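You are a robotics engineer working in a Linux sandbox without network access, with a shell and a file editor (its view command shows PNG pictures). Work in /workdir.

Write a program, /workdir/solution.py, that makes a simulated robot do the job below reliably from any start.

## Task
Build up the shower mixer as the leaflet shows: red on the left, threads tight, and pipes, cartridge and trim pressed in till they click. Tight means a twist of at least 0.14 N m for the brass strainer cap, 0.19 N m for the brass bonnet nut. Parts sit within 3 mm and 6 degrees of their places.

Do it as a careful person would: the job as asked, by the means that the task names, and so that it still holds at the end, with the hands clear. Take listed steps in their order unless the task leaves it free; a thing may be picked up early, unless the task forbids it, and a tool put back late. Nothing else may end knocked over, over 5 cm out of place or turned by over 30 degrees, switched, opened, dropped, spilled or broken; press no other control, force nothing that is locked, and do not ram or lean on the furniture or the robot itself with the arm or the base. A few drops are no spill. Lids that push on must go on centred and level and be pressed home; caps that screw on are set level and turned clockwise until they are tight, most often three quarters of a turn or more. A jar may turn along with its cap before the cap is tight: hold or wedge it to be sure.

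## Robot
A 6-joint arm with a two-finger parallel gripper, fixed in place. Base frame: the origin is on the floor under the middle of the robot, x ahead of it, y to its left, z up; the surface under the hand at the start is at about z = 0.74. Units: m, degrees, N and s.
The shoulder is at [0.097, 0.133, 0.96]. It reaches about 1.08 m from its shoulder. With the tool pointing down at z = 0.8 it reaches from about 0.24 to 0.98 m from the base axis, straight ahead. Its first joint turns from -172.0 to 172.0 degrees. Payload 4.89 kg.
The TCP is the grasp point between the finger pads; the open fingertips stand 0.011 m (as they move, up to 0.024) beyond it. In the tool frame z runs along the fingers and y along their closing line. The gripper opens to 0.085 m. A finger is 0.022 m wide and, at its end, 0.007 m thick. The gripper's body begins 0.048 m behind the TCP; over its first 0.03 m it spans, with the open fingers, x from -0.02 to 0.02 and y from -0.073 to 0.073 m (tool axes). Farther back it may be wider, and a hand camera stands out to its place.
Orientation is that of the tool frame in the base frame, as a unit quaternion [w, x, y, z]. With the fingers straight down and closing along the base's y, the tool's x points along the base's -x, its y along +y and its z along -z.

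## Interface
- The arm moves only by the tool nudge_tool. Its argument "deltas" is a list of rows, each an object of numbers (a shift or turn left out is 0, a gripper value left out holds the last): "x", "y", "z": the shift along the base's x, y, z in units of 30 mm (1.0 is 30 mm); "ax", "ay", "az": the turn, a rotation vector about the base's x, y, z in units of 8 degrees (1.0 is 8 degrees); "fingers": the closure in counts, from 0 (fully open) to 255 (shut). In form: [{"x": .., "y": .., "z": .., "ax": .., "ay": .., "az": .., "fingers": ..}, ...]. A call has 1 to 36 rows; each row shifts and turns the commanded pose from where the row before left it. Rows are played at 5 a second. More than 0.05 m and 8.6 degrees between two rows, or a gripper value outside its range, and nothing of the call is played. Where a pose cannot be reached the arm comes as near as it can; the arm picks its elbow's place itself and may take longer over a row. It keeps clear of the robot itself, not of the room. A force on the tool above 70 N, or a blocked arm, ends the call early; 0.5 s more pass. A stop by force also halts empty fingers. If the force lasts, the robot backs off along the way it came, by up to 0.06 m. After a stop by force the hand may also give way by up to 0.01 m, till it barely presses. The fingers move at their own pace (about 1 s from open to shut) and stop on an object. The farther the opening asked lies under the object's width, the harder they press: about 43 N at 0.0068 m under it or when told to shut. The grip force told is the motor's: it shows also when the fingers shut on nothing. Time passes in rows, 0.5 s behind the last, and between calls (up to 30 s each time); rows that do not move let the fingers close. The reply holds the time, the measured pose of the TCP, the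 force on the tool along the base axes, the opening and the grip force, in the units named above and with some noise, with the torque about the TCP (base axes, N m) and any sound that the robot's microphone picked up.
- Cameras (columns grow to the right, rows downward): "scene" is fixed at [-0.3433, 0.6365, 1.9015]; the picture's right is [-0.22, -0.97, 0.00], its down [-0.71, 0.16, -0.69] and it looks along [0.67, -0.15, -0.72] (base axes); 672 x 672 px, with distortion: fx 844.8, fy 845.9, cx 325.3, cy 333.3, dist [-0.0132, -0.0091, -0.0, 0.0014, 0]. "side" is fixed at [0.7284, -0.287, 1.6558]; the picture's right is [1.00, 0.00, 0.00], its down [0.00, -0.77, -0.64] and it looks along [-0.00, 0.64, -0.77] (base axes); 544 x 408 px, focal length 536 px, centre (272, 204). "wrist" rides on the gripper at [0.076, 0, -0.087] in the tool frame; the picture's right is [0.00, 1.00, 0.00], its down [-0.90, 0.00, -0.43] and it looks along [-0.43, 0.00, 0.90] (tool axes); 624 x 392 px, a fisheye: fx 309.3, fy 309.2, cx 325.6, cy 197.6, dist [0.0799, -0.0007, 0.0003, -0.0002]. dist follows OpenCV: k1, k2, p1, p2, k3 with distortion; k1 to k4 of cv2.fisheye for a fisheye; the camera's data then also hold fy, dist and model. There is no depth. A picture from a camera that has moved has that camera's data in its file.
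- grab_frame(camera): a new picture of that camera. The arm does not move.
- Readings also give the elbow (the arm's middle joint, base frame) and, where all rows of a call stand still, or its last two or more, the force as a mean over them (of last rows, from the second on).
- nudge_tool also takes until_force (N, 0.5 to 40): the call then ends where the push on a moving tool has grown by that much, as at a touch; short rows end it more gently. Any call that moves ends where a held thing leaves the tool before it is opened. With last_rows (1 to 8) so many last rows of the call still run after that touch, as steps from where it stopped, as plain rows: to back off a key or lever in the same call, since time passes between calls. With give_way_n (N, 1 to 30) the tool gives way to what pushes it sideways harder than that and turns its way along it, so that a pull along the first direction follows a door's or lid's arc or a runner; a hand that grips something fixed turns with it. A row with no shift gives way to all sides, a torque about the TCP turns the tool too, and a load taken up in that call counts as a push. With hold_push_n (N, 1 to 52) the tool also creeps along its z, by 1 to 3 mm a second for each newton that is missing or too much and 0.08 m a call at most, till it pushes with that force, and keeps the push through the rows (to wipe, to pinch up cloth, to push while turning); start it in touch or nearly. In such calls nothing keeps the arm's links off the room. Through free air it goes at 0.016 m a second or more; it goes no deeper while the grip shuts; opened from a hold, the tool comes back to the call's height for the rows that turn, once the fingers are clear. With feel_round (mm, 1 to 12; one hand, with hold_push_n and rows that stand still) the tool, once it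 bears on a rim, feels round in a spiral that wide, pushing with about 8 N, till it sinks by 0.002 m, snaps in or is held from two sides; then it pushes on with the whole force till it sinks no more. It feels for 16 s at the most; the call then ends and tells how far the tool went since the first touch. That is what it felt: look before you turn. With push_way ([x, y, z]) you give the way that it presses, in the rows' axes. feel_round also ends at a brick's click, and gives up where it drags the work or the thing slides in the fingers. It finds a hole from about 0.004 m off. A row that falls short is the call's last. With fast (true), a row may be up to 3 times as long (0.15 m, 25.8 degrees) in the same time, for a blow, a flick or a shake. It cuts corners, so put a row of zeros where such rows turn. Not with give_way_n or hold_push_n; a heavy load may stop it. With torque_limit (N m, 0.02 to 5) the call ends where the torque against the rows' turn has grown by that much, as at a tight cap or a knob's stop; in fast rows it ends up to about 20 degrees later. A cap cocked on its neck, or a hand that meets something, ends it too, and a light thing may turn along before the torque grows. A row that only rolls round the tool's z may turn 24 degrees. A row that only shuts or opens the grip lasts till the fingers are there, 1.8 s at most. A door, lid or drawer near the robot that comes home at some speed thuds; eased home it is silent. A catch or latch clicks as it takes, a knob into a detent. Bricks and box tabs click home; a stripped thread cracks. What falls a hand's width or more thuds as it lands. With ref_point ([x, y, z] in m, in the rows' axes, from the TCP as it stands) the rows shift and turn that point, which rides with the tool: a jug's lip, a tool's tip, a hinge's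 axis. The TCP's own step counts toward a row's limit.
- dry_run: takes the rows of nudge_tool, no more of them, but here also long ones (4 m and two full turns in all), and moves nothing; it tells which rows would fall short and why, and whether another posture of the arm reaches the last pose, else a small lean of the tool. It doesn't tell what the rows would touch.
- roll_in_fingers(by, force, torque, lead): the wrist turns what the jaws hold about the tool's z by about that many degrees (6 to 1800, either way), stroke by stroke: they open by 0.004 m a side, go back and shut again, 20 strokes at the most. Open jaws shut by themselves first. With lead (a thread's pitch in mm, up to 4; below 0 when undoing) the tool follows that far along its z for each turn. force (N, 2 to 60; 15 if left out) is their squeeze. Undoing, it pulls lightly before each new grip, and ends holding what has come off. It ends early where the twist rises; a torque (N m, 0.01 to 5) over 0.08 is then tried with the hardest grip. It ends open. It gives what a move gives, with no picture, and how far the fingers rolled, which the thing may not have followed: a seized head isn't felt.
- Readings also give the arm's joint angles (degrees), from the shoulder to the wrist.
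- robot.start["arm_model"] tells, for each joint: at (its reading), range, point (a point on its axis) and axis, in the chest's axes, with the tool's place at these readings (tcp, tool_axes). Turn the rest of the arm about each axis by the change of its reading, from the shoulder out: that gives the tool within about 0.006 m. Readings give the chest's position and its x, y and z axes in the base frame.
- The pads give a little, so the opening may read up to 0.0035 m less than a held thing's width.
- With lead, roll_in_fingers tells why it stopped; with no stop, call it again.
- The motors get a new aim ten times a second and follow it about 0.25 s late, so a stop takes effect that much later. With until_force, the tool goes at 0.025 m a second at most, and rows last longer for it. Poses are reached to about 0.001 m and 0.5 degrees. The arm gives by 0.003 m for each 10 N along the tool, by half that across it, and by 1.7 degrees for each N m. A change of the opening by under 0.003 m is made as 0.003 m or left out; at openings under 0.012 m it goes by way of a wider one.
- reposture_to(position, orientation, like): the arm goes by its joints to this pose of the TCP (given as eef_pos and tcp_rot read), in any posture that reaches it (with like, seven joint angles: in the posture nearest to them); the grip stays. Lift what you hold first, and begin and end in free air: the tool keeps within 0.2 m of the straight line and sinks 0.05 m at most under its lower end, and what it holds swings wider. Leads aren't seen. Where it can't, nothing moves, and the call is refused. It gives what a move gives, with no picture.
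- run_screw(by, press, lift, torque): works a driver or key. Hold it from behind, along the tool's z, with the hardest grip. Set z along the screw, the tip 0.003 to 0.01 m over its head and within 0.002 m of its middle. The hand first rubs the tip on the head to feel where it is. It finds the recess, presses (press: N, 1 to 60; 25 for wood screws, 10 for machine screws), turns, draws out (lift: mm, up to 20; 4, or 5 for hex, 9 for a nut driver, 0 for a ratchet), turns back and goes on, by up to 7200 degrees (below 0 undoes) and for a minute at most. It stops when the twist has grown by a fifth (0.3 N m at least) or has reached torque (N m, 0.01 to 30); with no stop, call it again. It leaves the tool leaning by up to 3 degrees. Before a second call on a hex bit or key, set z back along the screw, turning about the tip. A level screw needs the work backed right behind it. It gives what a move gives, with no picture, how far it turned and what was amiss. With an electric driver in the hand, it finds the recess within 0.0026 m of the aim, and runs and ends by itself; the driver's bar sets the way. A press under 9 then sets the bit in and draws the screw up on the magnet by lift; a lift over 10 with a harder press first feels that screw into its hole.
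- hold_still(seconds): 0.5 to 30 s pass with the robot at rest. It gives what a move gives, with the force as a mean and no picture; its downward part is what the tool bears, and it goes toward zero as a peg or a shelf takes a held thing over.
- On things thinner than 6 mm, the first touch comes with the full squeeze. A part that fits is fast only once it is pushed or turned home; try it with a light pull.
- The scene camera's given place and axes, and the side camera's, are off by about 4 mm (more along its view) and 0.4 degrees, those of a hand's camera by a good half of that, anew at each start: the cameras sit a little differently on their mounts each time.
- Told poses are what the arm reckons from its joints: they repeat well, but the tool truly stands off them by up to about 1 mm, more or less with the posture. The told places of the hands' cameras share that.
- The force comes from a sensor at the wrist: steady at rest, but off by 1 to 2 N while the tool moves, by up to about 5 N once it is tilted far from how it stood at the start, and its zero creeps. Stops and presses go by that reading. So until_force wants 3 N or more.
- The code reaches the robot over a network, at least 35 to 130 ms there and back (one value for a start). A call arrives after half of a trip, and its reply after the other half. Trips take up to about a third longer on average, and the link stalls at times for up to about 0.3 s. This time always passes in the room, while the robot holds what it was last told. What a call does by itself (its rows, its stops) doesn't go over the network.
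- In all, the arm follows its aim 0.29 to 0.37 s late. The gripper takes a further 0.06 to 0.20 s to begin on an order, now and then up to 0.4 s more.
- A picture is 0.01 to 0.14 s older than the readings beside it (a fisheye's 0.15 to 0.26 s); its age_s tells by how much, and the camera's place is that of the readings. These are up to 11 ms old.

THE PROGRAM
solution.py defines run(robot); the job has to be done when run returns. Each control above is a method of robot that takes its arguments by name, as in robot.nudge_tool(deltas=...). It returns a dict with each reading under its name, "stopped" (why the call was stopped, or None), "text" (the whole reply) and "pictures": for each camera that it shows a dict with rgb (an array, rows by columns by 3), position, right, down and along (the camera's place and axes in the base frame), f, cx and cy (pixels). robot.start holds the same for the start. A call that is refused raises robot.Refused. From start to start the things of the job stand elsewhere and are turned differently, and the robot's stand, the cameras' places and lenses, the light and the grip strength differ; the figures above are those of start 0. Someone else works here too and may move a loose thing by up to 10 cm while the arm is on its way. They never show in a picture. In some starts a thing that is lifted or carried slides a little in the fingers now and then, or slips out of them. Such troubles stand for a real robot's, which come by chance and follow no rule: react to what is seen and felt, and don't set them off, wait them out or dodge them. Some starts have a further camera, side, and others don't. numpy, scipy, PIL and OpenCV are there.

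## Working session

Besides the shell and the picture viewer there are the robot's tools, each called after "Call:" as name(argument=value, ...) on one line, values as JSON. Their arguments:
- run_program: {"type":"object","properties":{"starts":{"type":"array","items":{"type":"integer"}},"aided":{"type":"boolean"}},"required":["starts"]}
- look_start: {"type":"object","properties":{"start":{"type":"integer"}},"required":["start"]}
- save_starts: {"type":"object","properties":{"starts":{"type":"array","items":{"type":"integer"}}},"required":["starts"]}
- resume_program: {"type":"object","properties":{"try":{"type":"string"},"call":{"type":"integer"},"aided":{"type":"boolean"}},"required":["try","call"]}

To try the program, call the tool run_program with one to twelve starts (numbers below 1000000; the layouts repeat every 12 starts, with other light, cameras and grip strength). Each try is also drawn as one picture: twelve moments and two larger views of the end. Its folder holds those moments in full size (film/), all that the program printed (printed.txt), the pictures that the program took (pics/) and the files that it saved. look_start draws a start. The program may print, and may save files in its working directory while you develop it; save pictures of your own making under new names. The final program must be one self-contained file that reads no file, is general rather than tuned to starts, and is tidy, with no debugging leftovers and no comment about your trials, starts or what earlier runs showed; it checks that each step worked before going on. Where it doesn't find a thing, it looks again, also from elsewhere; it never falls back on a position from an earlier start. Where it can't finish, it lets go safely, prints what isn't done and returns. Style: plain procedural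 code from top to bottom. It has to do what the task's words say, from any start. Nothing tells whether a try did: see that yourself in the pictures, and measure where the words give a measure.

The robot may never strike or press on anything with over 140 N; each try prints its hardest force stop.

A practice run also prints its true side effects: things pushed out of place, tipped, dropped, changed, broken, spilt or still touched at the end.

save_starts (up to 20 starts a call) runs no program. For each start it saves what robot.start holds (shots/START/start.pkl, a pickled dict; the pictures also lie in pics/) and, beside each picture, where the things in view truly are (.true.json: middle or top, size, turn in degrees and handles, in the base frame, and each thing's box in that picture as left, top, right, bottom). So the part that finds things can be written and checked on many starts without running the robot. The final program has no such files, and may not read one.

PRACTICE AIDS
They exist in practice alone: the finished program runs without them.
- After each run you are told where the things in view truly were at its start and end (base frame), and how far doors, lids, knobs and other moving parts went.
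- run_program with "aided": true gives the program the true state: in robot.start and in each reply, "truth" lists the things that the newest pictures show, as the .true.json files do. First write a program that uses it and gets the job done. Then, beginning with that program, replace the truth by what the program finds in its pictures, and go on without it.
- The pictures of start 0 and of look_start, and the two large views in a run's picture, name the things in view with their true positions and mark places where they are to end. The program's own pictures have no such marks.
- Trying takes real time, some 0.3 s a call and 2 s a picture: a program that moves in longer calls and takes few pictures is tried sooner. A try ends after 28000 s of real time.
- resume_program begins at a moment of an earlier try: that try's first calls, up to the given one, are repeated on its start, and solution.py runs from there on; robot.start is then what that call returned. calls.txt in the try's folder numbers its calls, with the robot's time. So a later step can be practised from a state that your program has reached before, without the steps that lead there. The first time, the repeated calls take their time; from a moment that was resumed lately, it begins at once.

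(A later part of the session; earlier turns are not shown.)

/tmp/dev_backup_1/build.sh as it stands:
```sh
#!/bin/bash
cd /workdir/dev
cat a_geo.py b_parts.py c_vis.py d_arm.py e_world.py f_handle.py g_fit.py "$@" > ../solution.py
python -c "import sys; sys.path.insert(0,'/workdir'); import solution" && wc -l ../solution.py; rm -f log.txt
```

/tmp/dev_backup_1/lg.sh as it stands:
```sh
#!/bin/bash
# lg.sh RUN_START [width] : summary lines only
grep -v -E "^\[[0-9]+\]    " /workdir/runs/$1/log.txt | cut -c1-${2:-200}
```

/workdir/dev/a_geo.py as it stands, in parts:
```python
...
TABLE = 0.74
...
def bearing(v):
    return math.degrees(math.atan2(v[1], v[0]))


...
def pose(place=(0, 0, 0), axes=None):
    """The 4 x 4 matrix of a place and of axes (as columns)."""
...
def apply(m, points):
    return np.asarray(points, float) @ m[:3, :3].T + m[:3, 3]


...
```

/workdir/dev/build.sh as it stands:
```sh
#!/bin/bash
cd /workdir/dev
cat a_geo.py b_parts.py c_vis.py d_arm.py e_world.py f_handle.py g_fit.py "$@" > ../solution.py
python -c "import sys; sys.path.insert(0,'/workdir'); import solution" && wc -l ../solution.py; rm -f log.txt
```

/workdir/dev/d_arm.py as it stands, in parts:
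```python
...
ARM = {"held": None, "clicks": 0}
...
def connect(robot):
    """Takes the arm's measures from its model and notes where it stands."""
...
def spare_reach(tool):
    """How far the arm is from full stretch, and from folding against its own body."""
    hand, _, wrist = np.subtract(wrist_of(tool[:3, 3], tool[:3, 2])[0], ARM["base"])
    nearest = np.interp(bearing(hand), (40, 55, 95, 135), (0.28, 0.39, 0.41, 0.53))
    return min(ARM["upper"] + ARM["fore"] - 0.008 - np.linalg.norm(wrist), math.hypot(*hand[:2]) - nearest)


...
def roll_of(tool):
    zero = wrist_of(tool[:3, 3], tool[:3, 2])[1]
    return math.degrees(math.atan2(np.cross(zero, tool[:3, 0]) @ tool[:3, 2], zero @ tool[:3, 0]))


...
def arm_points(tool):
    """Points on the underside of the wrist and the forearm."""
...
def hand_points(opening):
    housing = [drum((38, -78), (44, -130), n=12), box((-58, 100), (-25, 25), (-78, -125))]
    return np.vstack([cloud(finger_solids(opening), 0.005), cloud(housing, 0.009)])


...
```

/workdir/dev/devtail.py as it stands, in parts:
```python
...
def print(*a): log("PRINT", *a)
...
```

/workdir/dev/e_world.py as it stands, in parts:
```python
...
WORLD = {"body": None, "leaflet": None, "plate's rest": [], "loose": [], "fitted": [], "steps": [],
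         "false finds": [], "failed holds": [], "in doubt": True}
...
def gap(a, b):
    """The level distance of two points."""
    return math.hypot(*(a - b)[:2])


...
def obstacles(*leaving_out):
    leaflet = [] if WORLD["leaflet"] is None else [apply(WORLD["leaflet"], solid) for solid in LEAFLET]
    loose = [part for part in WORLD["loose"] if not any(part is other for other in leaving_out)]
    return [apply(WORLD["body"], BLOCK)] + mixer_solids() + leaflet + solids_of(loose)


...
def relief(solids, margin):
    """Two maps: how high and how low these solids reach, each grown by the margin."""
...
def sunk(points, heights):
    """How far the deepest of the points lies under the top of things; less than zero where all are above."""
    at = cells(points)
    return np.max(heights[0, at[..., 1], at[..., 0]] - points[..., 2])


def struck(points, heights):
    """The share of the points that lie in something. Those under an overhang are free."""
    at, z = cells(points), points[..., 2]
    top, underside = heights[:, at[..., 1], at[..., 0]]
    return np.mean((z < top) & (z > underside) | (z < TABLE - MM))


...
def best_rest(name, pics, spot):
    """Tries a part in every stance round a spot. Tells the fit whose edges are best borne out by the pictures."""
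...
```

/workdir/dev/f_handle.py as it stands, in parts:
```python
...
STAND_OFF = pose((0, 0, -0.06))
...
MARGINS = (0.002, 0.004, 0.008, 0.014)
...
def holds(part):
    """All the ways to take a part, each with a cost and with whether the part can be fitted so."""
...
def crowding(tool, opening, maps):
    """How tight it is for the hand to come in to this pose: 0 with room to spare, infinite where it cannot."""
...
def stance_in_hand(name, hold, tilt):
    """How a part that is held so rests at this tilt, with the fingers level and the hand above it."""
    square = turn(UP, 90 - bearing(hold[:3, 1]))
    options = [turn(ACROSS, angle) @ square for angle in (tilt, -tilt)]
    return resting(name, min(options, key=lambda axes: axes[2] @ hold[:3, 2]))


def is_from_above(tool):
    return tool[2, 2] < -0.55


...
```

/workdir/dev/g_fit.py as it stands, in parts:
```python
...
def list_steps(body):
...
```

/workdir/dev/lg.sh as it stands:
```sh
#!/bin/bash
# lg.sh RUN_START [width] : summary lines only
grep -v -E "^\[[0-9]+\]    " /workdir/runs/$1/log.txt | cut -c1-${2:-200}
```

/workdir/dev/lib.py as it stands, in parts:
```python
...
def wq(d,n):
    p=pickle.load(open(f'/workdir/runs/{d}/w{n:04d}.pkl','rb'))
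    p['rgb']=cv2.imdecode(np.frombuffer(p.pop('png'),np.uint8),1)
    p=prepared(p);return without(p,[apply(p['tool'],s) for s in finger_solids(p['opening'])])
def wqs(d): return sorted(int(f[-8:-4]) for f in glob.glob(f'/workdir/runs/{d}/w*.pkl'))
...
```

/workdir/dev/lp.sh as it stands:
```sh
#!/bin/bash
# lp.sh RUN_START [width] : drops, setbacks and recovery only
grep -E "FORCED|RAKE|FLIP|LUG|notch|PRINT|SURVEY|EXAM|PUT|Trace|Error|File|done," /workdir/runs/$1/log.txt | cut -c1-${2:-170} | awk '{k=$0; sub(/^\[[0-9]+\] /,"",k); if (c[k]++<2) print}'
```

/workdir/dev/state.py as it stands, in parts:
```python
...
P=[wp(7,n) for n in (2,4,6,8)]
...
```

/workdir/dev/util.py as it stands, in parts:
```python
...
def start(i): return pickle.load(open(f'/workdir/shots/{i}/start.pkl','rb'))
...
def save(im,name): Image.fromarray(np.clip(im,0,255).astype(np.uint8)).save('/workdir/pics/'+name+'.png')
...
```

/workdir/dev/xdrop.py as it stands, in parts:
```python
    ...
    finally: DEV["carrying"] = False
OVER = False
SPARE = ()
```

```bash
cd /workdir/dev; mkdir -p old/v27; cp [a-g]_*.py old/v27/; cat xover.py; sed -i 's/^OVER = False/OVER = bool(_rng.random() < 0.3)/' xdrop.py; ./build.sh devtail.py xdrop.py
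```

```text
# data on drops over the mixer
OVER = True
_dropped.clear()
_tries = {}
def fit(step):
    k = len(WORLD["fitted"]); upset = False
    for _ in range(8):
        try:
            if upset: free_hand(step)
            upset = False
            short = feel_for(step) if step["entered"] else None
            if short is None:
                step["entered"] = False
                fetch(step)
                _tries[k] = _tries.get(k, 0) + 1
                if _tries[k] <= 2 and step["name"] != "cartridge" or _tries[k] == 1 and _rng.random() < 0.3: _dropped.discard(k)
                else: _dropped.add(k)
                insert(step, bring(step))
            elif short < 0.0025 and (is_fast(step) or step["finish"] in ("rest", "press")): return True
            else: insert(step, take_hold(step, short, -150 if step["finish"] == "screw" else 0))
        except Setback as e:
            print(step["name"], e); upset = True
            if "cannot get" in str(e) or "nowhere" in str(e): break
            if "slipped" in str(e):
                free_hand(step); upset = False
                look_from(view_pose(WORLD["body"][:3, 3], 0.4, 0))
                own = lambda o: o["name"].endswith(step["name"].split()[-1]) and (" " not in step["name"] or o["name"].startswith(step["name"].split()[0]))
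                near = [(o, _b(np.array(o["centre"]))) for o in DEV["truth"] if own(o)]
                near = [(o, p) for o, p in near if not any(np.linalg.norm(o["centre"] - middle_of(f)) < 0.004 for f in WORLD["fitted"] + WORLD["loose"])]
                log("LANDED", step["name"], [(p, o["tilt"]) for o, p in near])
                if any(abs(p[0]) < 135 and abs(p[1]) < 95 and p[2] > 40 for o, p in near):
                    for side in range(-135, 181, 45): look_from(view_pose(WORLD["body"][:3, 3] + 0.07 * UP, 0.22, np.clip(side, -160, 160), 30))
                    break
    log("SKIPPED", step["name"])
    WORLD["loose"] = [p for p in WORLD["loose"] if p["sure"]]; WORLD["in doubt"] = False
    if upset: free_hand(step)
    return step["name"] not in ("cartridge", "nut", "plate", "lever")
1645 ../solution.py
```

Call:
run_program(starts=[103,104,105,106,107,108,109,110], aided=true)

```text
start 103: the program ran to its end; ended at 770 s after 379 calls; force stops 0; side effects: none; picture: runs/028_start103/film.png
truly, at the start (base frame, m): inlet strainer middle [0.073, 0.633, 0.76], turned 39.0 degrees; inlet strainer middle [0.305, 0.833, 0.76], turned 51.0 degrees; red limit ring middle [0.113, 0.923, 0.746], turned -144.0 degrees; chrome sleeve middle [0.127, 0.664, 0.77], turned 179.0 degrees; red supply pipe middle [-0.037, 0.755, 0.748], turned 96.0 degrees; brass strainer cap middle [0.105, 0.522, 0.753], turned 170.0 degrees; blue supply pipe middle [0.391, 0.8, 0.748], turned -95.0 degrees; brass strainer cap middle [0.238, 0.639, 0.753], turned 123.0 degrees; valve cartridge middle [-0.179, 0.605, 0.753], turned -62.0 degrees; brass bonnet nut middle [0.674, 0.706, 0.749], turned 26.0 degrees; chrome trim plate middle [-0.045,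 0.845, 0.763], turned -151.0 degrees; shower lever middle [0.428, 0.904, 0.755], turned -173.0 degrees; white lever button middle [0.185, 0.93, 0.748], turned 87.0 degrees
truly, at the end (base frame, m): inlet strainer middle [0.084, 0.76, 0.812], turned 41.0 degrees; inlet strainer middle [0.216, 0.76, 0.812], turned 54.0 degrees; red limit ring middle [0.113, 0.923, 0.746], turned -144.0 degrees; chrome sleeve middle [0.127, 0.664, 0.77], turned 179.0 degrees; red supply pipe middle [-0.037, 0.755, 0.748], turned 96.0 degrees; brass strainer cap middle [0.084, 0.76, 0.825], turned -28.0 degrees; blue supply pipe middle [0.391, 0.8, 0.748], turned -95.0 degrees; brass strainer cap middle [0.16, 0.718, 0.814], turned -65.0 degrees; valve cartridge middle [-0.179, 0.605, 0.753], turned -62.0 degrees; brass bonnet nut middle [0.674, 0.706, 0.749], turned 26.0 degrees; chrome trim plate middle [-0.045, 0.845, 0.763], turned -151.0 degrees; shower lever middle [0.428, 0.904, 0.755], turned -173.0 degrees; white lever button middle [0.185, 0.93, 0.748], turned 87.0 degrees

start 104: the program ran to its end; ended at 4525 s after 2187 calls; force stops 0; side effects: none; picture: runs/028_start104/film.png
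truly, at the start (base frame, m): inlet strainer middle [0.503, 0.635, 0.76], turned -19.0 degrees; inlet strainer middle [0.387, 0.577, 0.76], turned 112.0 degrees; red limit ring middle [0.575, 0.6, 0.746], turned 31.0 degrees; chrome sleeve middle [0.721, 0.476, 0.77], turned 144.0 degrees; red supply pipe middle [0.403, 0.645, 0.748], turned -130.0 degrees; brass strainer cap middle [0.256, 0.83, 0.753], turned -89.0 degrees; blue supply pipe middle [0.659, 0.293, 0.748], turned -173.0 degrees; brass strainer cap middle [0.875, 0.471, 0.753], turned 75.0 degrees; valve cartridge middle [0.194, 0.591, 0.753], turned -159.0 degrees; brass bonnet nut middle [0.546, 0.225, 0.749], turned 118.0 degrees; chrome trim plate middle [0.4, 0.899, 0.761], turned 118.0 degrees; shower lever middle [0.886, 0.194, 0.755], turned 54.0 degrees; white lever button middle [0.469, 0.143, 0.748], turned -36.0 degrees
truly, at the end (base frame, m): inlet strainer middle [0.456, 0.549, 0.812], turned -22.0 degrees; inlet strainer middle [0.452, 0.521, 0.788], turned -104.0 degrees; red limit ring middle [0.461, 0.715, 0.746], turned 6.0 degrees; chrome sleeve middle [0.721, 0.476, 0.77], turned 144.0 degrees; red supply pipe middle [0.29, 0.461, 0.748], turned -130.0 degrees; brass strainer cap middle [0.256, 0.83, 0.753], turned -89.0 degrees; blue supply pipe middle [0.659, 0.293, 0.748], turned -173.0 degrees; brass strainer cap middle [0.875, 0.471, 0.753], turned 75.0 degrees; valve cartridge middle [0.194, 0.591, 0.753], turned -159.0 degrees; brass bonnet nut middle [0.546, 0.225, 0.749], turned 118.0 degrees; chrome trim plate middle [0.4, 0.899, 0.761], turned 118.0 degrees; shower lever middle [0.886, 0.194, 0.755], turned 54.0 degrees; white lever button middle [0.469, 0.143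, 0.748], turned -36.0 degrees; trim plate rest middle [0.406, 0.839, 0.746], turned -62.0 degrees

start 105: the program ran to its end; ended at 501 s after 245 calls; force stops 0; side effects: none; picture: runs/028_start105/film.png
truly, at the start (base frame, m): inlet strainer middle [0.615, 0.203, 0.76], turned 104.0 degrees; inlet strainer middle [0.998, 0.221, 0.76], turned 129.0 degrees; red limit ring middle [0.892, -0.012, 0.746], turned 172.0 degrees; chrome sleeve middle [0.675, 0.404, 0.77], turned -18.0 degrees; red supply pipe middle [0.554, 0.535, 0.748], turned -115.0 degrees; brass strainer cap middle [0.473, 0.229, 0.753], turned 128.0 degrees; blue supply pipe middle [0.797, 0.193, 0.748], turned -122.0 degrees; brass strainer cap middle [0.986, 0.088, 0.753], turned -3.0 degrees; valve cartridge middle [0.371, 0.368, 0.753], turned 173.0 degrees; brass bonnet nut middle [0.804, 0.01, 0.749], turned 55.0 degrees; chrome trim plate middle [0.541, 0.672, 0.762], turned 97.0 degrees; shower lever middle [0.839, 0.275, 0.755], turned -98.0 degrees; white lever button middle [0.704, 0.154, 0.748], turned -140.0 degrees; trim plate rest middle [0.582, 0.665, 0.746], turned -25.0 degrees
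truly, at the end (base frame, m): inlet strainer middle [0.597, 0.337, 0.812], turned 117.0 degrees; inlet strainer middle [0.691, 0.244, 0.812], turned 142.0 degrees; red limit ring middle [0.892, -0.012, 0.746], turned 172.0 degrees; chrome sleeve middle [0.675, 0.404, 0.77], turned -18.0 degrees; red supply pipe middle [0.554, 0.535, 0.748], turned -115.0 degrees; brass strainer cap middle [0.597, 0.337, 0.825], turned -62.0 degrees; blue supply pipe middle [0.797, 0.193, 0.748], turned -122.0 degrees; brass strainer cap middle [0.808, 0.015, 0.771], turned 42.0 degrees; valve cartridge middle [0.371, 0.368, 0.753], turned 173.0 degrees; brass bonnet nut middle [0.805, 0.009, 0.749], turned 55.0 degrees; chrome trim plate middle [0.541, 0.672, 0.762], turned 97.0 degrees; shower lever middle [0.839, 0.275, 0.755], turned -98.0 degrees; white lever button middle [0.704, 0.154, 0.748], turned -140.0 degrees

start 106: the program ran to its end; ended at 4380 s after 1940 calls; force stops 0; side effects: none; picture: runs/028_start106/film.png
truly, at the start (base frame, m): inlet strainer middle [0.487, 0.729, 0.76], turned -93.0 degrees; inlet strainer middle [0.771, 0.418, 0.76], turned 102.0 degrees; red limit ring middle [0.796, 0.138, 0.746], turned -120.0 degrees; chrome sleeve middle [0.558, 0.599, 0.77], turned -51.0 degrees; red supply pipe middle [0.37, 0.666, 0.748], turned -124.0 degrees; brass strainer cap middle [0.232, 0.781, 0.753], turned 62.0 degrees; blue supply pipe middle [0.677, 0.414, 0.748], turned -140.0 degrees; brass strainer cap middle [0.667, 0.198, 0.753], turned -73.0 degrees; valve cartridge middle [0.221, 0.659, 0.753], turned -30.0 degrees; brass bonnet nut middle [0.325, 0.372, 0.749], turned -162.0 degrees; chrome trim plate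 middle [0.369, 0.918, 0.759], turned 70.0 degrees; shower lever middle [0.849, 0.294, 0.755], turned -127.0 degrees; white lever button middle [0.452, 0.411, 0.748], turned -163.0 degrees
truly, at the end (base frame, m): inlet strainer middle [0.456, 0.549, 0.812], turned -94.0 degrees; inlet strainer middle [0.549, 0.456, 0.812], turned 112.0 degrees; red limit ring middle [0.502, 0.503, 0.856], turned -84.0 degrees; chrome sleeve middle [0.502, 0.502, 0.845], turned 16.0 degrees; red supply pipe middle [0.397, 0.608, 0.796], turned -135.0 degrees; brass strainer cap middle [0.549, 0.455, 0.825], turned -139.0 degrees; blue supply pipe middle [0.608, 0.397, 0.796], turned 45.0 degrees; brass strainer cap middle [0.455, 0.549, 0.825], turned 127.0 degrees; valve cartridge middle [0.503, 0.504, 0.845], turned -44.0 degrees; brass bonnet nut middle [0.502, 0.502, 0.841], turned 6.0 degrees; chrome trim plate middle [0.502, 0.502, 0.858], turned -45.0 degrees; shower lever middle [0.48, 0.48, 0.893], turned -44.0 degrees; white lever button middle [0.502, 0.503, 0.91], turned -156.0 degrees; leaflet middle [0.746, 0.665, 0.873], turned -45.0 degrees

start 107: the program ran to its end; ended at 1908 s after 905 calls; force stops 0; side effects: none; picture: runs/028_start107/film.png
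truly, at the start (base frame, m): inlet strainer middle [0.363, 0.731, 0.76], turned -135.0 degrees; inlet strainer middle [0.786, 0.331, 0.76], turned 36.0 degrees; red limit ring middle [0.692, 0.159, 0.746], turned 154.0 degrees; chrome sleeve middle [0.599, 0.347, 0.77], turned -4.0 degrees; red supply pipe middle [0.432, 0.644, 0.748], turned -121.0 degrees; brass strainer cap middle [0.468, 0.406, 0.753], turned -48.0 degrees; blue supply pipe middle [0.873, 0.406, 0.748], turned -112.0 degrees; brass strainer cap middle [0.955, 0.492, 0.753], turned -50.0 degrees; valve cartridge middle [0.261, 0.812, 0.753], turned -16.0 degrees; brass bonnet nut middle [0.78, 0.194, 0.749], turned 43.0 degrees; chrome trim plate middle [0.41, 0.905, 0.759], turned -140.0 degrees; shower lever middle [0.788, 0.485, 0.755], turned 121.0 degrees; white lever button middle [0.696, 0.509, 0.748], turned 62.0 degrees
truly, at the end (base frame, m): inlet strainer middle [0.619, 0.455, 0.812], turned 180.0 degrees; inlet strainer middle [0.526, 0.549, 0.812], turned 59.0 degrees; red limit ring middle [0.573, 0.502, 0.856], turned -175.0 degrees; chrome sleeve middle [0.572, 0.502, 0.845], turned 13.0 degrees; red supply pipe middle [0.467, 0.608, 0.796], turned -156.0 degrees; brass strainer cap middle [0.526, 0.549, 0.825], turned 123.0 degrees; blue supply pipe middle [0.678, 0.397, 0.796], turned 56.0 degrees; brass strainer cap middle [0.619, 0.456, 0.825], turned 97.0 degrees; valve cartridge middle [0.574, 0.504, 0.845], turned -46.0 degrees; brass bonnet nut middle [0.573, 0.502, 0.841], turned -93.0 degrees; chrome trim plate middle [0.573, 0.502, 0.858], turned -47.0 degrees; shower lever middle [0.551, 0.48, 0.893], turned -44.0 degrees; white lever button middle [0.573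, 0.503, 0.91], turned 75.0 degrees; leaflet middle [0.784, 0.788, 0.873], turned -43.0 degrees

start 108: the program ran to its end; ended at 2314 s after 1113 calls; force stops 0; side effects: none; picture: runs/028_start108/film.png
truly, at the start (base frame, m): inlet strainer middle [0.629, 0.655, 0.76], turned -142.0 degrees; inlet strainer middle [0.872, 0.458, 0.76], turned 33.0 degrees; red limit ring middle [0.944, 0.335, 0.746], turned -66.0 degrees; chrome sleeve middle [1.013, 0.161, 0.77], turned -12.0 degrees; red supply pipe middle [0.505, 0.609, 0.748], turned -143.0 degrees; brass strainer cap middle [0.472, 0.525, 0.753], turned -36.0 degrees; blue supply pipe middle [0.674, 0.308, 0.748], turned -96.0 degrees; brass strainer cap middle [0.793, 0.22, 0.753], turned -72.0 degrees; valve cartridge middle [0.322, 0.585, 0.753], turned -24.0 degrees; brass bonnet nut middle [0.836, 0.405, 0.749], turned -102.0 degrees; chrome trim plate middle [0.478, 0.875, 0.758], turned 33.0 degrees; shower lever middle [1.045, 0.243, 0.755], turned 51.0 degrees; white lever button middle [0.917, 0.154, 0.748], turned -174.0 degrees
truly, at the end (base frame, m): inlet strainer middle [0.562, 0.514, 0.812], turned 132.0 degrees; inlet strainer middle [0.655, 0.42, 0.812], turned 26.0 degrees; red limit ring middle [0.608, 0.467, 0.856], turned -42.0 degrees; chrome sleeve middle [0.608, 0.467, 0.845], turned 8.0 degrees; red supply pipe middle [0.503, 0.572, 0.796], turned -137.0 degrees; brass strainer cap middle [0.561, 0.513, 0.825], turned 179.0 degrees; blue supply pipe middle [0.714, 0.361, 0.796], turned -135.0 degrees; brass strainer cap middle [0.655, 0.42, 0.825], turned 125.0 degrees; valve cartridge middle [0.61, 0.468, 0.845], turned -44.0 degrees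; brass bonnet nut middle [0.608, 0.467, 0.841], turned 71.0 degrees; chrome trim plate middle [0.608, 0.467, 0.858], turned -45.0 degrees; shower lever middle [0.585, 0.444, 0.893], turned -46.0 degrees; white lever button middle [0.608, 0.467, 0.91], turned -178.0 degrees; leaflet middle [0.837, 0.68, 0.873], turned -47.0 degrees

start 109: the program ran to its end; ended at 2496 s after 1181 calls; force stops 0; side effects: none; picture: runs/028_start109/film.png
truly, at the start (base frame, m): inlet strainer middle [0.511, 0.608, 0.76], turned 45.0 degrees; inlet strainer middle [0.476, 0.376, 0.76], turned 93.0 degrees; red limit ring middle [0.808, 0.48, 0.746], turned 100.0 degrees; chrome sleeve middle [0.828, 0.171, 0.77], turned 147.0 degrees; red supply pipe middle [0.379, 0.691, 0.748], turned -115.0 degrees; brass strainer cap middle [0.636, 0.514, 0.753], turned 119.0 degrees; blue supply pipe middle [0.794, 0.35, 0.748], turned -171.0 degrees; brass strainer cap middle [0.404, 0.462, 0.753], turned 153.0 degrees; valve cartridge middle [0.312, 0.632, 0.753], turned -100.0 degrees; brass bonnet nut middle [0.614, 0.265, 0.749], turned 139.0 degrees; chrome trim plate middle [0.402, 0.778, 0.763], turned 53.0 degrees; shower lever middle [0.872, 0.398, 0.755], turned -116.0 degrees; white lever button middle [0.683, 0.485, 0.748], turned -59.0 degrees
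truly, at the end (base frame, m): inlet strainer middle [0.491, 0.513, 0.812], turned 106.0 degrees; inlet strainer middle [0.584, 0.419, 0.812], turned 40.0 degrees; red limit ring middle [0.537, 0.467, 0.856], turned -14.0 degrees; chrome sleeve middle [0.538, 0.466, 0.845], turned 180.0 degrees; red supply pipe middle [0.432, 0.572, 0.796], turned -153.0 degrees; brass strainer cap middle [0.491, 0.513, 0.825], turned -70.0 degrees; blue supply pipe middle [0.643, 0.361, 0.796], turned -137.0 degrees; brass strainer cap middle [0.584, 0.42, 0.825], turned -53.0 degrees; valve cartridge middle [0.539, 0.468, 0.845], turned -44.0 degrees; brass bonnet nut middle [0.537, 0.467, 0.841], turned -44.0 degrees; chrome trim plate middle [0.537, 0.467, 0.858], turned -46.0 degrees; shower lever middle [0.515, 0.444, 0.893], turned -44.0 degrees; white lever button middle [0.537, 0.467, 0.91], turned -140.0 degrees; leaflet middle [0.766, 0.73, 0.873], turned -47.0 degrees

start 110: the program ran to its end; ended at 1734 s after 805 calls; force stops 0; side effects: none; picture: runs/028_start110/film.png
truly, at the start (base frame, m): inlet strainer middle [0.308, 0.689, 0.76], turned 116.0 degrees; inlet strainer middle [0.687, 0.506, 0.76], turned -26.0 degrees; red limit ring middle [0.727, 0.378, 0.746], turned -46.0 degrees; chrome sleeve middle [0.854, 0.163, 0.77], turned 170.0 degrees; red supply pipe middle [0.346, 0.599, 0.748], turned -130.0 degrees; brass strainer cap middle [0.5, 0.642, 0.753], turned 40.0 degrees; blue supply pipe middle [0.606, 0.335, 0.748], turned -151.0 degrees; brass strainer cap middle [0.819, 0.416, 0.753], turned -38.0 degrees; valve cartridge middle [0.202, 0.797, 0.753], turned -28.0 degrees; brass bonnet nut middle [0.414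, 0.444, 0.749], turned -67.0 degrees; chrome trim plate middle [0.39, 0.932, 0.758], turned 123.0 degrees; shower lever middle [0.708, 0.264, 0.755], turned -66.0 degrees; white lever button middle [0.876, 0.403, 0.748], turned 32.0 degrees
truly, at the end (base frame, m): inlet strainer middle [0.62, 0.456, 0.812], turned -129.0 degrees; inlet strainer middle [0.526, 0.549, 0.812], turned -17.0 degrees; red limit ring middle [0.693, 0.252, 0.771], turned -54.0 degrees; chrome sleeve middle [0.854, 0.163, 0.77], turned 170.0 degrees; red supply pipe middle [0.467, 0.608, 0.796], turned 46.0 degrees; brass strainer cap middle [0.526, 0.549, 0.825], turned 160.0 degrees; blue supply pipe middle [0.678, 0.397, 0.796], turned -140.0 degrees; brass strainer cap middle [0.619, 0.455, 0.825], turned 130.0 degrees; valve cartridge middle [0.574, 0.503, 0.845], turned -45.0 degrees; brass bonnet nut middle [0.573, 0.502, 0.841], turned 101.0 degrees; chrome trim plate middle [0.39, 0.932, 0.758], turned 123.0 degrees; shower lever middle [0.708, 0.264, 0.755], turned -66.0 degrees; white lever button middle [0.876, 0.403, 0.748], turned 32.0 degrees; leaflet middle [0.803, 0.737, 0.873], turned -50.0 degrees
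```

```bash
cd /workdir/dev; for n in 103 104 105 106 107 108 109 110; do echo "== $n $(grep -c 'FORCED DROP' ../runs/028_start$n/log.txt) drops; rakes $(grep -c RAKE ../runs/028_start$n/log.txt)"; done; for n in 103 105 110; do ./lp.sh 028_start$n 190 | tail -12; echo; done; ./lp.sh 028_start104 190 | head -30
```

```text
== 103 1 drops; rakes 0
== 104 1 drops; rakes 160
== 105 1 drops; rakes 0
== 106 9 drops; rakes 0
== 107 5 drops; rakes 0
== 108 8 drops; rakes 0
== 109 10 drops; rakes 0
== 110 5 drops; rakes 0
[74] PRINT Fitting the cap: the cap slipped out of the fingers.
[104] SURVEY missing ['cap'] found [] [('brass strainer cap', [-44, -238, 13], 0), ('brass strainer cap', [10, -42, 74], 23)]
[128] SURVEY missing [] found [('cap', [28, -70, 54], 90)] []
[136] EXAM cap [30, -70, 13] tilt 0 q 0.12 true-own [-6.2, -33.3, -61.2] tilt 23
[160] SURVEY missing ['cap'] found [] [('brass strainer cap', [-44, -238, 13], 0), ('brass strainer cap', [10, -42, 74], 23)]
[274] SURVEY missing ['cap'] found [] [('brass strainer cap', [10, -42, 74], 23), ('brass strainer cap', [-66, 0, 85], 0)]
[298] SURVEY missing [] found [('cap', [24, -46, 51], 180)] []
[306] EXAM cap [26, -60, 54] tilt 90 q 0.31 true-own [-6.5, -23.2, -20.6] tilt 23
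[330] SURVEY missing ['cap'] found [] [('brass strainer cap', [10, -42, 74], 23), ('brass strainer cap', [-66, 0, 85], 0)]
[378] PRINT The cap is nowhere to be seen.
[379] PRINT Not fitted: cap, red pipe, blue pipe, cartridge, nut, ring, sleeve, plate, lever, button
[379] done, real s 744 sim 770.0

[32] SURVEY missing [] found [] []
[68] PUT [300, 20, 0] tilt 0
[157] PUT [440, -120, 0] tilt 0
[169] FORCED DROP cap at [296, -73, 83]
[170] PRINT Fitting the cap: the cap slipped out of the fingers.
[196] SURVEY missing ['cap'] found [] [('brass strainer cap', [-66, 0, 85], 0), ('brass strainer cap', [311, -77, 31], 0)]
[220] SURVEY missing ['cap'] found [] [('brass strainer cap', [-66, 0, 85], 0), ('brass strainer cap', [311, -77, 31], 0)]
[244] PRINT The cap is nowhere to be seen.
[245] PRINT Not fitted: cap, red pipe, blue pipe, cartridge, nut, ring, sleeve, plate, lever, button
[245] done, real s 480 sim 501.4

[643] EXAM ring [262, -91, 15] tilt 90 q 0.23 true-own [-1.9, -2.1, -16.0] tilt 0
[668] SURVEY missing ['ring', 'lever'] found [] [('shower lever', [262, -74, 15], 0), ('red limit ring', [260, -93, 31], 0)]
[692] SURVEY missing ['ring'] found [('lever', [586, -380, 21], 90)] [('red limit ring', [260, -93, 31], 0)]
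[716] SURVEY missing ['ring'] found [('lever', [-56, 24, 59], 90)] [('red limit ring', [260, -93, 31], 0)]
[724] EXAM lever [-57, 18, 64] tilt 97 q 0.35 true-own [-281.2, 221.9, 42.8] tilt 0
[748] SURVEY missing ['ring'] found [('lever', [276, -46, 15], 0)] [('red limit ring', [260, -93, 31], 0)]
[772] SURVEY missing ['ring'] found [('lever', [276, -46, 15], 0)] [('red limit ring', [260, -93, 31], 0)]
[796] SURVEY missing ['ring'] found [('lever', [278, -50, 21], 90)] [('red limit ring', [260, -93, 31], 0)]
[804] EXAM lever [276, -45, 15] tilt 0 q 0.51 true-own [1.0, -1.1, 0.0] tilt 0 dyaw 0.8
[804] PRINT The ring is nowhere to be seen.
[805] PRINT Not fitted: ring, sleeve, plate, lever, button
[805] done, real s 1638 sim 1733.8

[32] SURVEY missing [] found [] []
[41] FORCED DROP strainer at [-66, -6, 145]
[42] PRINT Fitting the strainer: the strainer slipped out of the fingers.
[72] SURVEY missing [] found [('strainer', [-48, -21, 46], 90)] []
[80] EXAM strainer [-48, -23, 48] tilt 97 q 0.89 true-own [0.2, 0.4, -0.5] tilt 97
[101] RAKE strainer [-48, -23, 48] 97
[108] PUT [-165, -184, 8] tilt 90
[114] RAKE strainer [-48, -23, 48] 97
[121] PUT [-180, 120, 0] tilt 0
[134] PUT [-165, -184, 8] tilt 90
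[226] PRINT Fitting the strainer: no good hold of the strainer was found.
[355] PRINT Fitting the strainer: no good hold of the strainer was found.
[2187] PRINT Not fitted: strainer, cap, cap, red pipe, blue pipe, cartridge, nut, ring, sleeve, plate, lever, button
[2187] done, real s 4233 sim 4525.2
```

```bash
cd /workdir/dev; ./lp.sh 028_start106 150 | cut -c1-120 | head -70
```

```text
[32] SURVEY missing [] found [] []
[41] FORCED DROP strainer at [-161, 136, 78]
[42] PRINT Fitting the strainer: the strainer slipped out of the fingers.
[68] SURVEY missing [] found [('strainer', [-169, 148, 20], 0)] []
[76] EXAM strainer [-169, 148, 20] tilt 0 q 0.76 true-own [-0.6, 0.8, -0.0] tilt 0
[126] FORCED DROP cap at [-174, 2, 120]
[127] PRINT Fitting the cap: the cap slipped out of the fingers.
[153] SURVEY missing [] found [('cap', [-198, 64, 13], 0), ('red pipe', [-231, 61, 8], 90)] []
[161] EXAM cap [-197, 65, 13] tilt 180 q 0.85 true-own [-0.4, 0.2, -0.0] tilt 180
[169] EXAM red pipe [-231, 62, 8] tilt 90 q 0.53 true-own [0.1, 0.6, -0.5] tilt 90
[217] PUT [-201, -113, 17] tilt 90
[231] EXAM cap [-194, -101, 16] tilt 90 q 0.79 true-own [0.1, 0.5, 0.2] tilt 90
[240] PUT [-200, -120, 0] tilt 0
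[254] EXAM cap [-200, -119, 13] tilt 0 q 0.73 true-own [0.3, 0.3, -0.0] tilt 0
[262] FORCED DROP cap at [-174, -107, 57]
[263] PRINT Fitting the cap: the cap slipped out of the fingers.
[289] SURVEY missing [] found [('cap', [-195, -118, 13], 0)] []
[297] EXAM cap [-195, -117, 13] tilt 0 q 0.75 true-own [0.1, -0.1, 0.0] tilt 0
[343] FORCED DROP red pipe at [-220, 46, 50]
[344] PRINT Fitting the red pipe: the red pipe slipped out of the fingers.
[374] SURVEY missing [] found [('red pipe', [-237, 38, 8], 90)] []
[382] EXAM red pipe [-237, 39, 8] tilt 90 q 0.41 true-own [-0.1, 0.4, -0.5] tilt 90
[388] PRINT Fitting the red pipe: the fingers did not get hold of the red pipe.
[414] SURVEY missing [] found [('red pipe', [-317, -7, 8], 90)] []
[422] EXAM red pipe [-316, -6, 8] tilt 90 q 0.46 true-own [-0.4, -0.1, -0.5] tilt 90
[476] PRINT Fitting the red pipe: the red pipe does not click this way round.
[477] PUT [-225, -164, 8] tilt 90
[492] EXAM red pipe [-181, -160, 8] tilt 90 q 0.67 true-own [0.5, -0.2, -0.5] tilt 90
[534] FORCED DROP blue pipe at [188, 38, 99]
[535] PRINT Fitting the blue pipe: the blue pipe slipped out of the fingers.
[566] SURVEY missing [] found [('blue pipe', [182, 43, 7], 90)] []
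[574] EXAM blue pipe [182, 43, 8] tilt 90 q 0.51 true-own [0.3, 0.7, -0.5] tilt 90
[609] PUT [-286, -191, 13] tilt 90
[623] EXAM cartridge [-300, -140, 13] tilt 90 q 0.69 true-own [1.7, 1.6, 0.4] tilt 90
[632] PUT [-280, -200, 0] tilt 0
[647] EXAM cartridge [-280, -200, 53] tilt 0 q 0.54 true-own [0.7, 0.2, -0.0] tilt 0 dyaw 33.6
[761] FORCED DROP ring at [286, -30, 101]
[762] PRINT Fitting the ring: the ring slipped out of the fingers.
[788] SURVEY missing [] found [('ring', [297, -23, 6], 0)] []
[796] EXAM ring [297, -23, 6] tilt 0 q 0.93 true-own [0.1, 0.6, -0.0] tilt 0
[876] PUT [20, -160, 0] tilt 0
[889] PUT [-380, -60, 0] tilt 0
[902] FORCED DROP plate at [-242, -38, 114]
[903] PRINT Fitting the plate: the plate slipped out of the fingers.
[929] SURVEY missing [] found [('plate', [-280, -51, 10], 0)] []
[937] EXAM plate [-280, -50, 10] tilt 0 q 0.82 true-own [-0.5, 0.1, 0.0] tilt 0 dyaw 0.3
[982] FORCED DROP lever at [220, 53, 125]
[983] PRINT Fitting the lever: the lever slipped out of the fingers.
[1009] SURVEY missing [] found [('lever', [196, 52, 15], 0)] []
[1017] EXAM lever [195, 52, 21] tilt 90 q 0.67 true-own [-0.6, 0.8, -0.6] tilt 90
[1024] PUT [344, 26, 21] tilt 90
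[1038] EXAM lever [340, 40, 21] tilt 90 q 0.66 true-own [-1.0, 0.6, -0.6] tilt 90
[1046] PUT [344, 6, 21] tilt 90
[1060] EXAM lever [340, 20, 21] tilt 90 q 0.65 true-own [-0.1, 0.4, -0.6] tilt 90
[1066] PUT [344, 6, 21] tilt 90
[1080] EXAM lever [340, 20, 21] tilt 90 q 0.65 true-own [-0.8, 0.3, -0.6] tilt 90
[1101] EXAM lever [340, 20, 21] tilt 90 q 0.66 true-own [-0.6, 0.4, -0.6] tilt 90
[1122] EXAM lever [340, 20, 21] tilt 90 q 0.65 true-own [-0.3, -0.1, -0.6] tilt 90
[1143] EXAM lever [340, 20, 21] tilt 90 q 0.65 true-own [-0.8, 0.2, -0.6] tilt 90
[1164] EXAM lever [340, 19, 21] tilt 90 q 0.65 true-own [-0.8, 0.4, -0.6] tilt 90
[1186] EXAM lever [336, 15, 21] tilt 90 q 0.60 true-own [-0.1, 0.3, -0.6] tilt 90
[1208] EXAM lever [335, 21, 21] tilt 90 q 0.67 true-own [-0.8, -0.1, -0.6] tilt 90
[1222] PRINT Fitting the lever: no good hold of the lever was found.
[1232] EXAM lever [340, 20, 21] tilt 90 q 0.66 true-own [-0.5, -0.2, -0.6] tilt 90
[1253] EXAM lever [340, 20, 21] tilt 90 q 0.68 true-own [-0.6, -0.2, -0.6] tilt 90
[1276] EXAM lever [340, 21, 21] tilt 90 q 0.66 true-own [-0.9, 0.2, -0.6] tilt 90
[1297] EXAM lever [340, 20, 21] tilt 90 q 0.65 true-own [-0.4, 0.7, -0.6] tilt 90
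[1318] EXAM lever [340, 20, 21] tilt 90 q 0.64 true-own [-0.8, -0.2, -0.6] tilt 90
[1339] EXAM lever [340, 20, 21] tilt 90 q 0.66 true-own [-0.4, 0.1, -0.6] tilt 90
[1360] EXAM lever [335, 21, 21] tilt 90 q 0.62 true-own [-0.9, 0.5, -0.6] tilt 90
```

```bash
cd /workdir/dev; for d in ../runs/01[6-9]_* ../runs/02[0-8]_*; do [ -f $d/log.txt ] && grep -B2 "PRINT.*slipped" $d/log.txt | awk -v d=$(basename $d) '/FORCED DROP/{f=1} /nudge/{l=$0} /PRINT/{ if(!f){match(l,/\[-?[0-9.]+, -?[0-9.]+, -?[0-9.]+\]/); p=substr(l,RSTART,RLENGTH); gsub(/\.[0-9]| /,"",p); printf "%s:%s%s ", substr(d,2,2)"/"substr(d,10), $(NF-5), p}; f=0}'; done; echo; ./lg.sh 028_start106 120 | awk '{n=substr($1,2)+0} n>=1017 && n<=1066' ; ./lg.sh 028_start106 120 | grep -E "PICK lever|PUT|EXAM" | tail -12
```

```text
16/24:cartridge[-285,-137,103] 16/24:button[167,-2,168] 16/25:strainer[-86,32,161] 20/46:strainer[162,93,54] 20/47:strainer[-278,-19,69] 20/47:cartridge[-202,-46,174] 21/58:cap[150,-51,128] 23/67:pipe[-180,-1,110] 23/67:nut[289,-92,94] 23/68:cartridge[-132,-57,136] 23/70:button[28,-114,39] 24/73:sleeve[292,-4,124] 24/73:sleeve[250,-15,120] 24/75:sleeve[152,101,145] 24/75:plate[-427,195,49] 25/77:sleeve[368,92,108] 25/78:strainer[-147,-52,121] 25/78:lever[81,-216,62] 25/79:nut[347,-111,73] 25/82:strainer[166,70,106] 25/82:strainer[90,0,151] 25/82:cap[237,-64,80] 25/82:button[28,-113,37] 25/84:nut[169,97,67] 25/84:button[335,-1,85] 26/89:nut[69,53,147] 26/89:nut[232,-241,51] 26/91:plate[-197,88,51] 26/91:cartridge[-330,-158,75] 26/91:lever[290,-68,72] 26/93:cartridge[-241,-146,57] 26/96:cartridge[-207,-125,116] 26/96:cartridge[-169,-98,117] 27/98:cap[-142,42,118] 28/109:sleeve[300,10,82] 
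[1017] EXAM lever [195, 52, 21] tilt 90 q 0.67 true-own [-0.6, 0.8, -0.6] tilt 90
[1017] PICK lever [195, 52, 21] tilt 27 roll -31
[1019] refine lever q 0.70 moved 0.2mm 0.0deg true-own [0.6, -0.7, -0.2] tilt 90
[1024] PUT [344, 26, 21] tilt 90
[1038] EXAM lever [340, 40, 21] tilt 90 q 0.66 true-own [-1.0, 0.6, -0.6] tilt 90
[1038] PICK lever [340, 40, 21] tilt 0 roll -49
[1040] refine lever q 0.70 moved 0.4mm 0.7deg true-own [0.3, -0.8, -0.8] tilt 90
[1046] PUT [344, 6, 21] tilt 90
[1060] EXAM lever [340, 20, 21] tilt 90 q 0.65 true-own [-0.1, 0.4, -0.6] tilt 90
[1060] PICK lever [340, 20, 21] tilt 0 roll -49
[1062] refine lever q 0.69 moved 0.3mm 0.8deg true-own [-0.5, -0.5, -0.8] tilt 90
[1066] PUT [344, 6, 21] tilt 90
[1735] PICK lever [336, 13, 21] tilt 0 roll -46
[1745] PUT [344, -34, 21] tilt 90
[1760] EXAM lever [340, -21, 21] tilt 90 q 0.65 true-own [-0.4, 0.4, -0.6] tilt 90
[1760] PICK lever [340, -21, 21] tilt 40 roll -34
[1767] PUT [339, -48, 10] tilt 30
[1781] EXAM lever [334, -48, 15] tilt 0 q 0.65 true-own [-0.8, 0.1, -0.0] tilt 0 dyaw 0.4
[1781] PICK lever [334, -48, 15] tilt 0 roll 77
[1859] EXAM button [-75, -149, 8] tilt 180 q 0.67 true-own [0.1, 0.2, 0.0] tilt 180
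[1865] PUT [-72, -162, 13] tilt 90
[1880] EXAM button [-80, -158, 13] tilt 90 q 0.59 true-own [-0.0, -0.3, 0.0] tilt 90
[1887] PUT [-80, -160, 0] tilt 0
[1901] EXAM button [-80, -161, 7] tilt 1 q 0.91 true-own [-0.4, 0.6, -1.1] tilt 0
```

```bash
cd /workdir/dev; cat t7.py; python - <<'E'
from lib import *
ims=[]
for d,ns in (('028_start104',(76,80)),('028_start103',(132,136)),('028_start106',(1034,1038))):
    for n in ns:
        p=wq(d,n);ims.append(p['rgb'][0:330,150:500])
im=np.vstack([np.hstack(ims[0::2]),np.hstack(ims[1::2])]);Image.fromarray(im).save('/workdir/pics/a.png')
E
```

```text
from lib import *
import sys
d=sys.argv[1]
ims=[wq(d,int(n))['rgb'] if n.isdigit() else cv2.resize(np.array(Image.open(glob.glob(f'/workdir/runs/{d}/film/{n[1:]}_*')[0]).convert('RGB')),(624,392),interpolation=cv2.INTER_AREA) for n in sys.argv[2:]]
save(tile(ims,2 if len(ims)<5 else 3),'a')
```

View /workdir/pics/a.png

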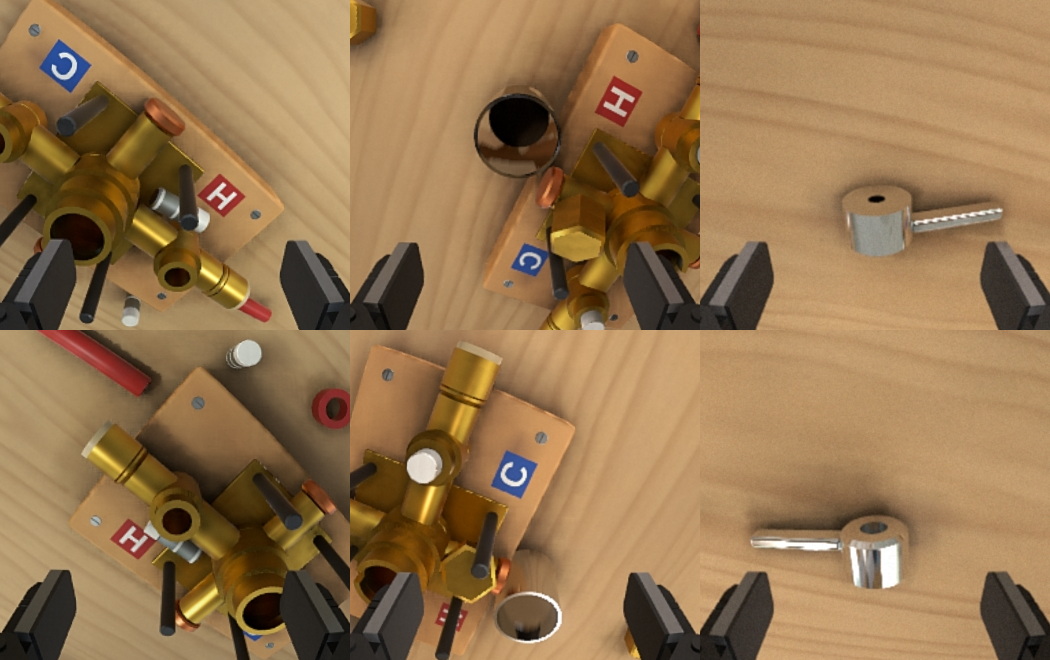

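```bash
cd /workdir/dev; cat state.py | head -30; cat > t41.py <<'E'
from lib import *
class R: pass
r=R();r.start=start(12);connect(r)
d='028_start106';P=[wq(d,n) for n in wqs(d) if 1052<=n<=1060]
WORLD['body']=P[0]['body'];ARM['mount']=P[0]['mount'];WORLD['steps']=list_steps(WORLD['body']);WORLD['fitted']=WORLD['steps'][:11]
WORLD['leaflet']=WORLD['body']@pose((0,.25,0))
f=best_rest('lever',P[-4:],apply(WORLD['body'],(.34,.02,0)))
part={'name':'lever','pose':f['pose'],'sure':True};WORLD['loose']=[part]
print(f['pose'].round(2),bearing(f['pose'][:3,2]),bearing(f['pose'][:3,3]-ARM['base']),gap(f['pose'][:3,3],ARM['base']))
maps=[relief(obstacles(part),m) for m in MARGINS]
for c,h,_ in holds(part):
    t=part['pose']@h;op=.053
    hand=apply(t,hand_points(op))
    print(round(c,1),'z',t[:3,2].round(2),'x',t[:3,0].round(2),'above30',is_from_above(stance_in_hand('lever',h,30)@h),'crowd',crowding(t,op,maps),'spare',round(min(spare_reach(t),spare_reach(t@STAND_OFF)),3),'roll',round(roll_of(t)),'low',round((hand[:,2].min()-TABLE)*1000,1),'arm',round(sunk(arm_points(t),maps[-1]),3),'struck',struck(hand,maps[0])>0)
E
python t41.py
```

```text
from lib import *
import sys
P=[wp(7,n) for n in (2,4,6,8)]
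B,q,M=fit_outline(P,OUTLINES['body'],upright((0.5376,0.4668,0.74),-45),(5,5,0,0,0,3),(8,5,3,2,1.5),NOMINAL_MOUNT)
print(B[:3,3],q,1000*(M-NOMINAL_MOUNT)[:3,3],file=sys.stderr)
print(f'\ndef restore():\n    ARM["mount"]=np.array({M.tolist()});DEV["body"]=np.array({B.tolist()});return DEV["body"]\n')Traceback (most recent call last):
  File "/workdir/dev/t41.py", line 3, in <module>
    r=R();r.start=start(12);connect(r)
                  ~~~~~^^^^
  File "/workdir/dev/util.py", line 5, in start
    def start(i): return pickle.load(open(f'/workdir/shots/{i}/start.pkl','rb'))
                                     ~~~~^^^^^^^^^^^^^^^^^^^^^^^^^^^^^^^^^^^^^^
FileNotFoundError: [Errno 2] No such file or directory: '/workdir/shots/12/start.pkl'
```

```bash
cd /workdir/dev; ls ../shots | tr '\n' ' '; head -12 t17.py; sed -i 's/start(12)/start(10)/' t41.py; python t41.py
```

```text
0 1 10 11 2 3 4 5 6 7 8 9 import sys,time
exec(open('/workdir/dev/lib.py').read())
class R: pass
def desc(part,hold):
    tool=part['pose']@hold
    c=[c for c,h,r in open_holds(part) if np.allclose(h,hold)][0]
    return f"{part['name']}(t{math.degrees(math.acos(min(1,-tool[2,2]))):.0f},c{c:.0f})"
def pick_up(part,hold):
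    out.append(desc(part,hold));ARM['held']=dict(part,grip=np.linalg.inv(hold));WORLD["loose"] = [o for o in WORLD["loose"] if o is not part]
def put_down(where,sure):
    p=ARM['held'];ARM['held']=None;tool=where@np.linalg.inv(p['grip'])
    out[-1]+=f"->{apply(np.linalg.inv(WORLD['body']),where[:3,3])[:2].round(2).tolist()}t{math.degrees(math.acos(min(1,-tool[2,2]))):.0f}".replace(' ','');WORLD['loose'].append(dict(name=p['name'],pose=where,sure=sure))
[[-0.85 -0.15  0.51  0.75]
 [ 0.51  0.09  0.86  0.26]
 [-0.17  0.98  0.    0.76]
 [ 0.    0.    0.    1.  ]] 59.143097088766325 20.91663677575459 0.7376848799529604
0.0 z [ 0. -0. -1.] x [ 0.51  0.86 -0.  ] above30 False crowd 0 spare 0.175 roll 131 low 16.8 arm -0.225 struck False
0.0 z [ 0. -0. -1.] x [-0.51 -0.86  0.  ] above30 False crowd 0 spare 0.175 roll -49 low 16.8 arm -0.225 struck False
1.8 z [ 0.12  0.21 -0.97] x [0.5  0.83 0.24] above30 False crowd 0 spare 0.232 roll 128 low 14.3 arm -0.203 struck False
1.8 z [-0.12 -0.21 -0.97] x [-0.5  -0.83  0.24] above30 True crowd 0 spare 0.11 roll -45 low 14.3 arm -0.218 struck False
1.8 z [-0.12 -0.21 -0.97] x [ 0.5   0.83 -0.24] above30 True crowd 0 spare 0.11 roll 135 low 14.3 arm -0.218 struck False
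1.8 z [ 0.12  0.21 -0.97] x [-0.5  -0.83 -0.24] above30 False crowd 0 spare 0.232 roll -52 low 14.3 arm -0.203 struck False
3.4 z [ 0.23  0.39 -0.89] x [0.46 0.76 0.45] above30 False crowd 0 spare 0.272 roll 126 low 12.3 arm -0.17 struck False
3.4 z [-0.23 -0.39 -0.89] x [-0.46 -0.76  0.45] above30 True crowd 0 spare 0.05 roll -39 low 12.3 arm -0.197 struck False
3.4 z [-0.23 -0.39 -0.89] x [ 0.46  0.76 -0.45] above30 True crowd 0 spare 0.05 roll 141 low 12.3 arm -0.197 struck False
3.4 z [ 0.23  0.39 -0.89] x [-0.46 -0.76 -0.45] above30 False crowd 0 spare 0.272 roll -54 low 12.3 arm -0.17 struck False
5.0 z [ 0.33  0.55 -0.77] x [0.39 0.66 0.64] above30 False crowd 0 spare 0.301 roll 126 low 10.7 arm -0.127 struck False
5.0 z [-0.33 -0.55 -0.77] x [-0.39 -0.66  0.64] above30 True crowd inf spare -0.008 roll -33 low 10.7 arm -0.165 struck False
5.0 z [-0.33 -0.55 -0.77] x [ 0.39  0.66 -0.64] above30 True crowd inf spare -0.008 roll 147 low 10.7 arm -0.165 struck False
5.0 z [ 0.33  0.55 -0.77] x [-0.39 -0.66 -0.64] above30 False crowd 0 spare 0.301 roll -54 low 10.7 arm -0.127 struck False
6.2 z [ 0.39  0.66 -0.64] x [0.33 0.55 0.77] above30 False crowd 0 spare 0.285 roll 128 low 9.9 arm -0.086 struck False
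6.2 z [-0.39 -0.66 -0.64] x [-0.33 -0.55  0.77] above30 True crowd inf spare -0.051 roll -28 low 9.9 arm -0.133 struck False
6.2 z [-0.39 -0.66 -0.64] x [ 0.33  0.55 -0.77] above30 True crowd inf spare -0.051 roll 152 low 5.0 arm -0.133 struck False
6.2 z [ 0.39  0.66 -0.64] x [-0.33 -0.55 -0.77] above30 False crowd 0 spare 0.285 roll -52 low 5.0 arm -0.086 struck False
```

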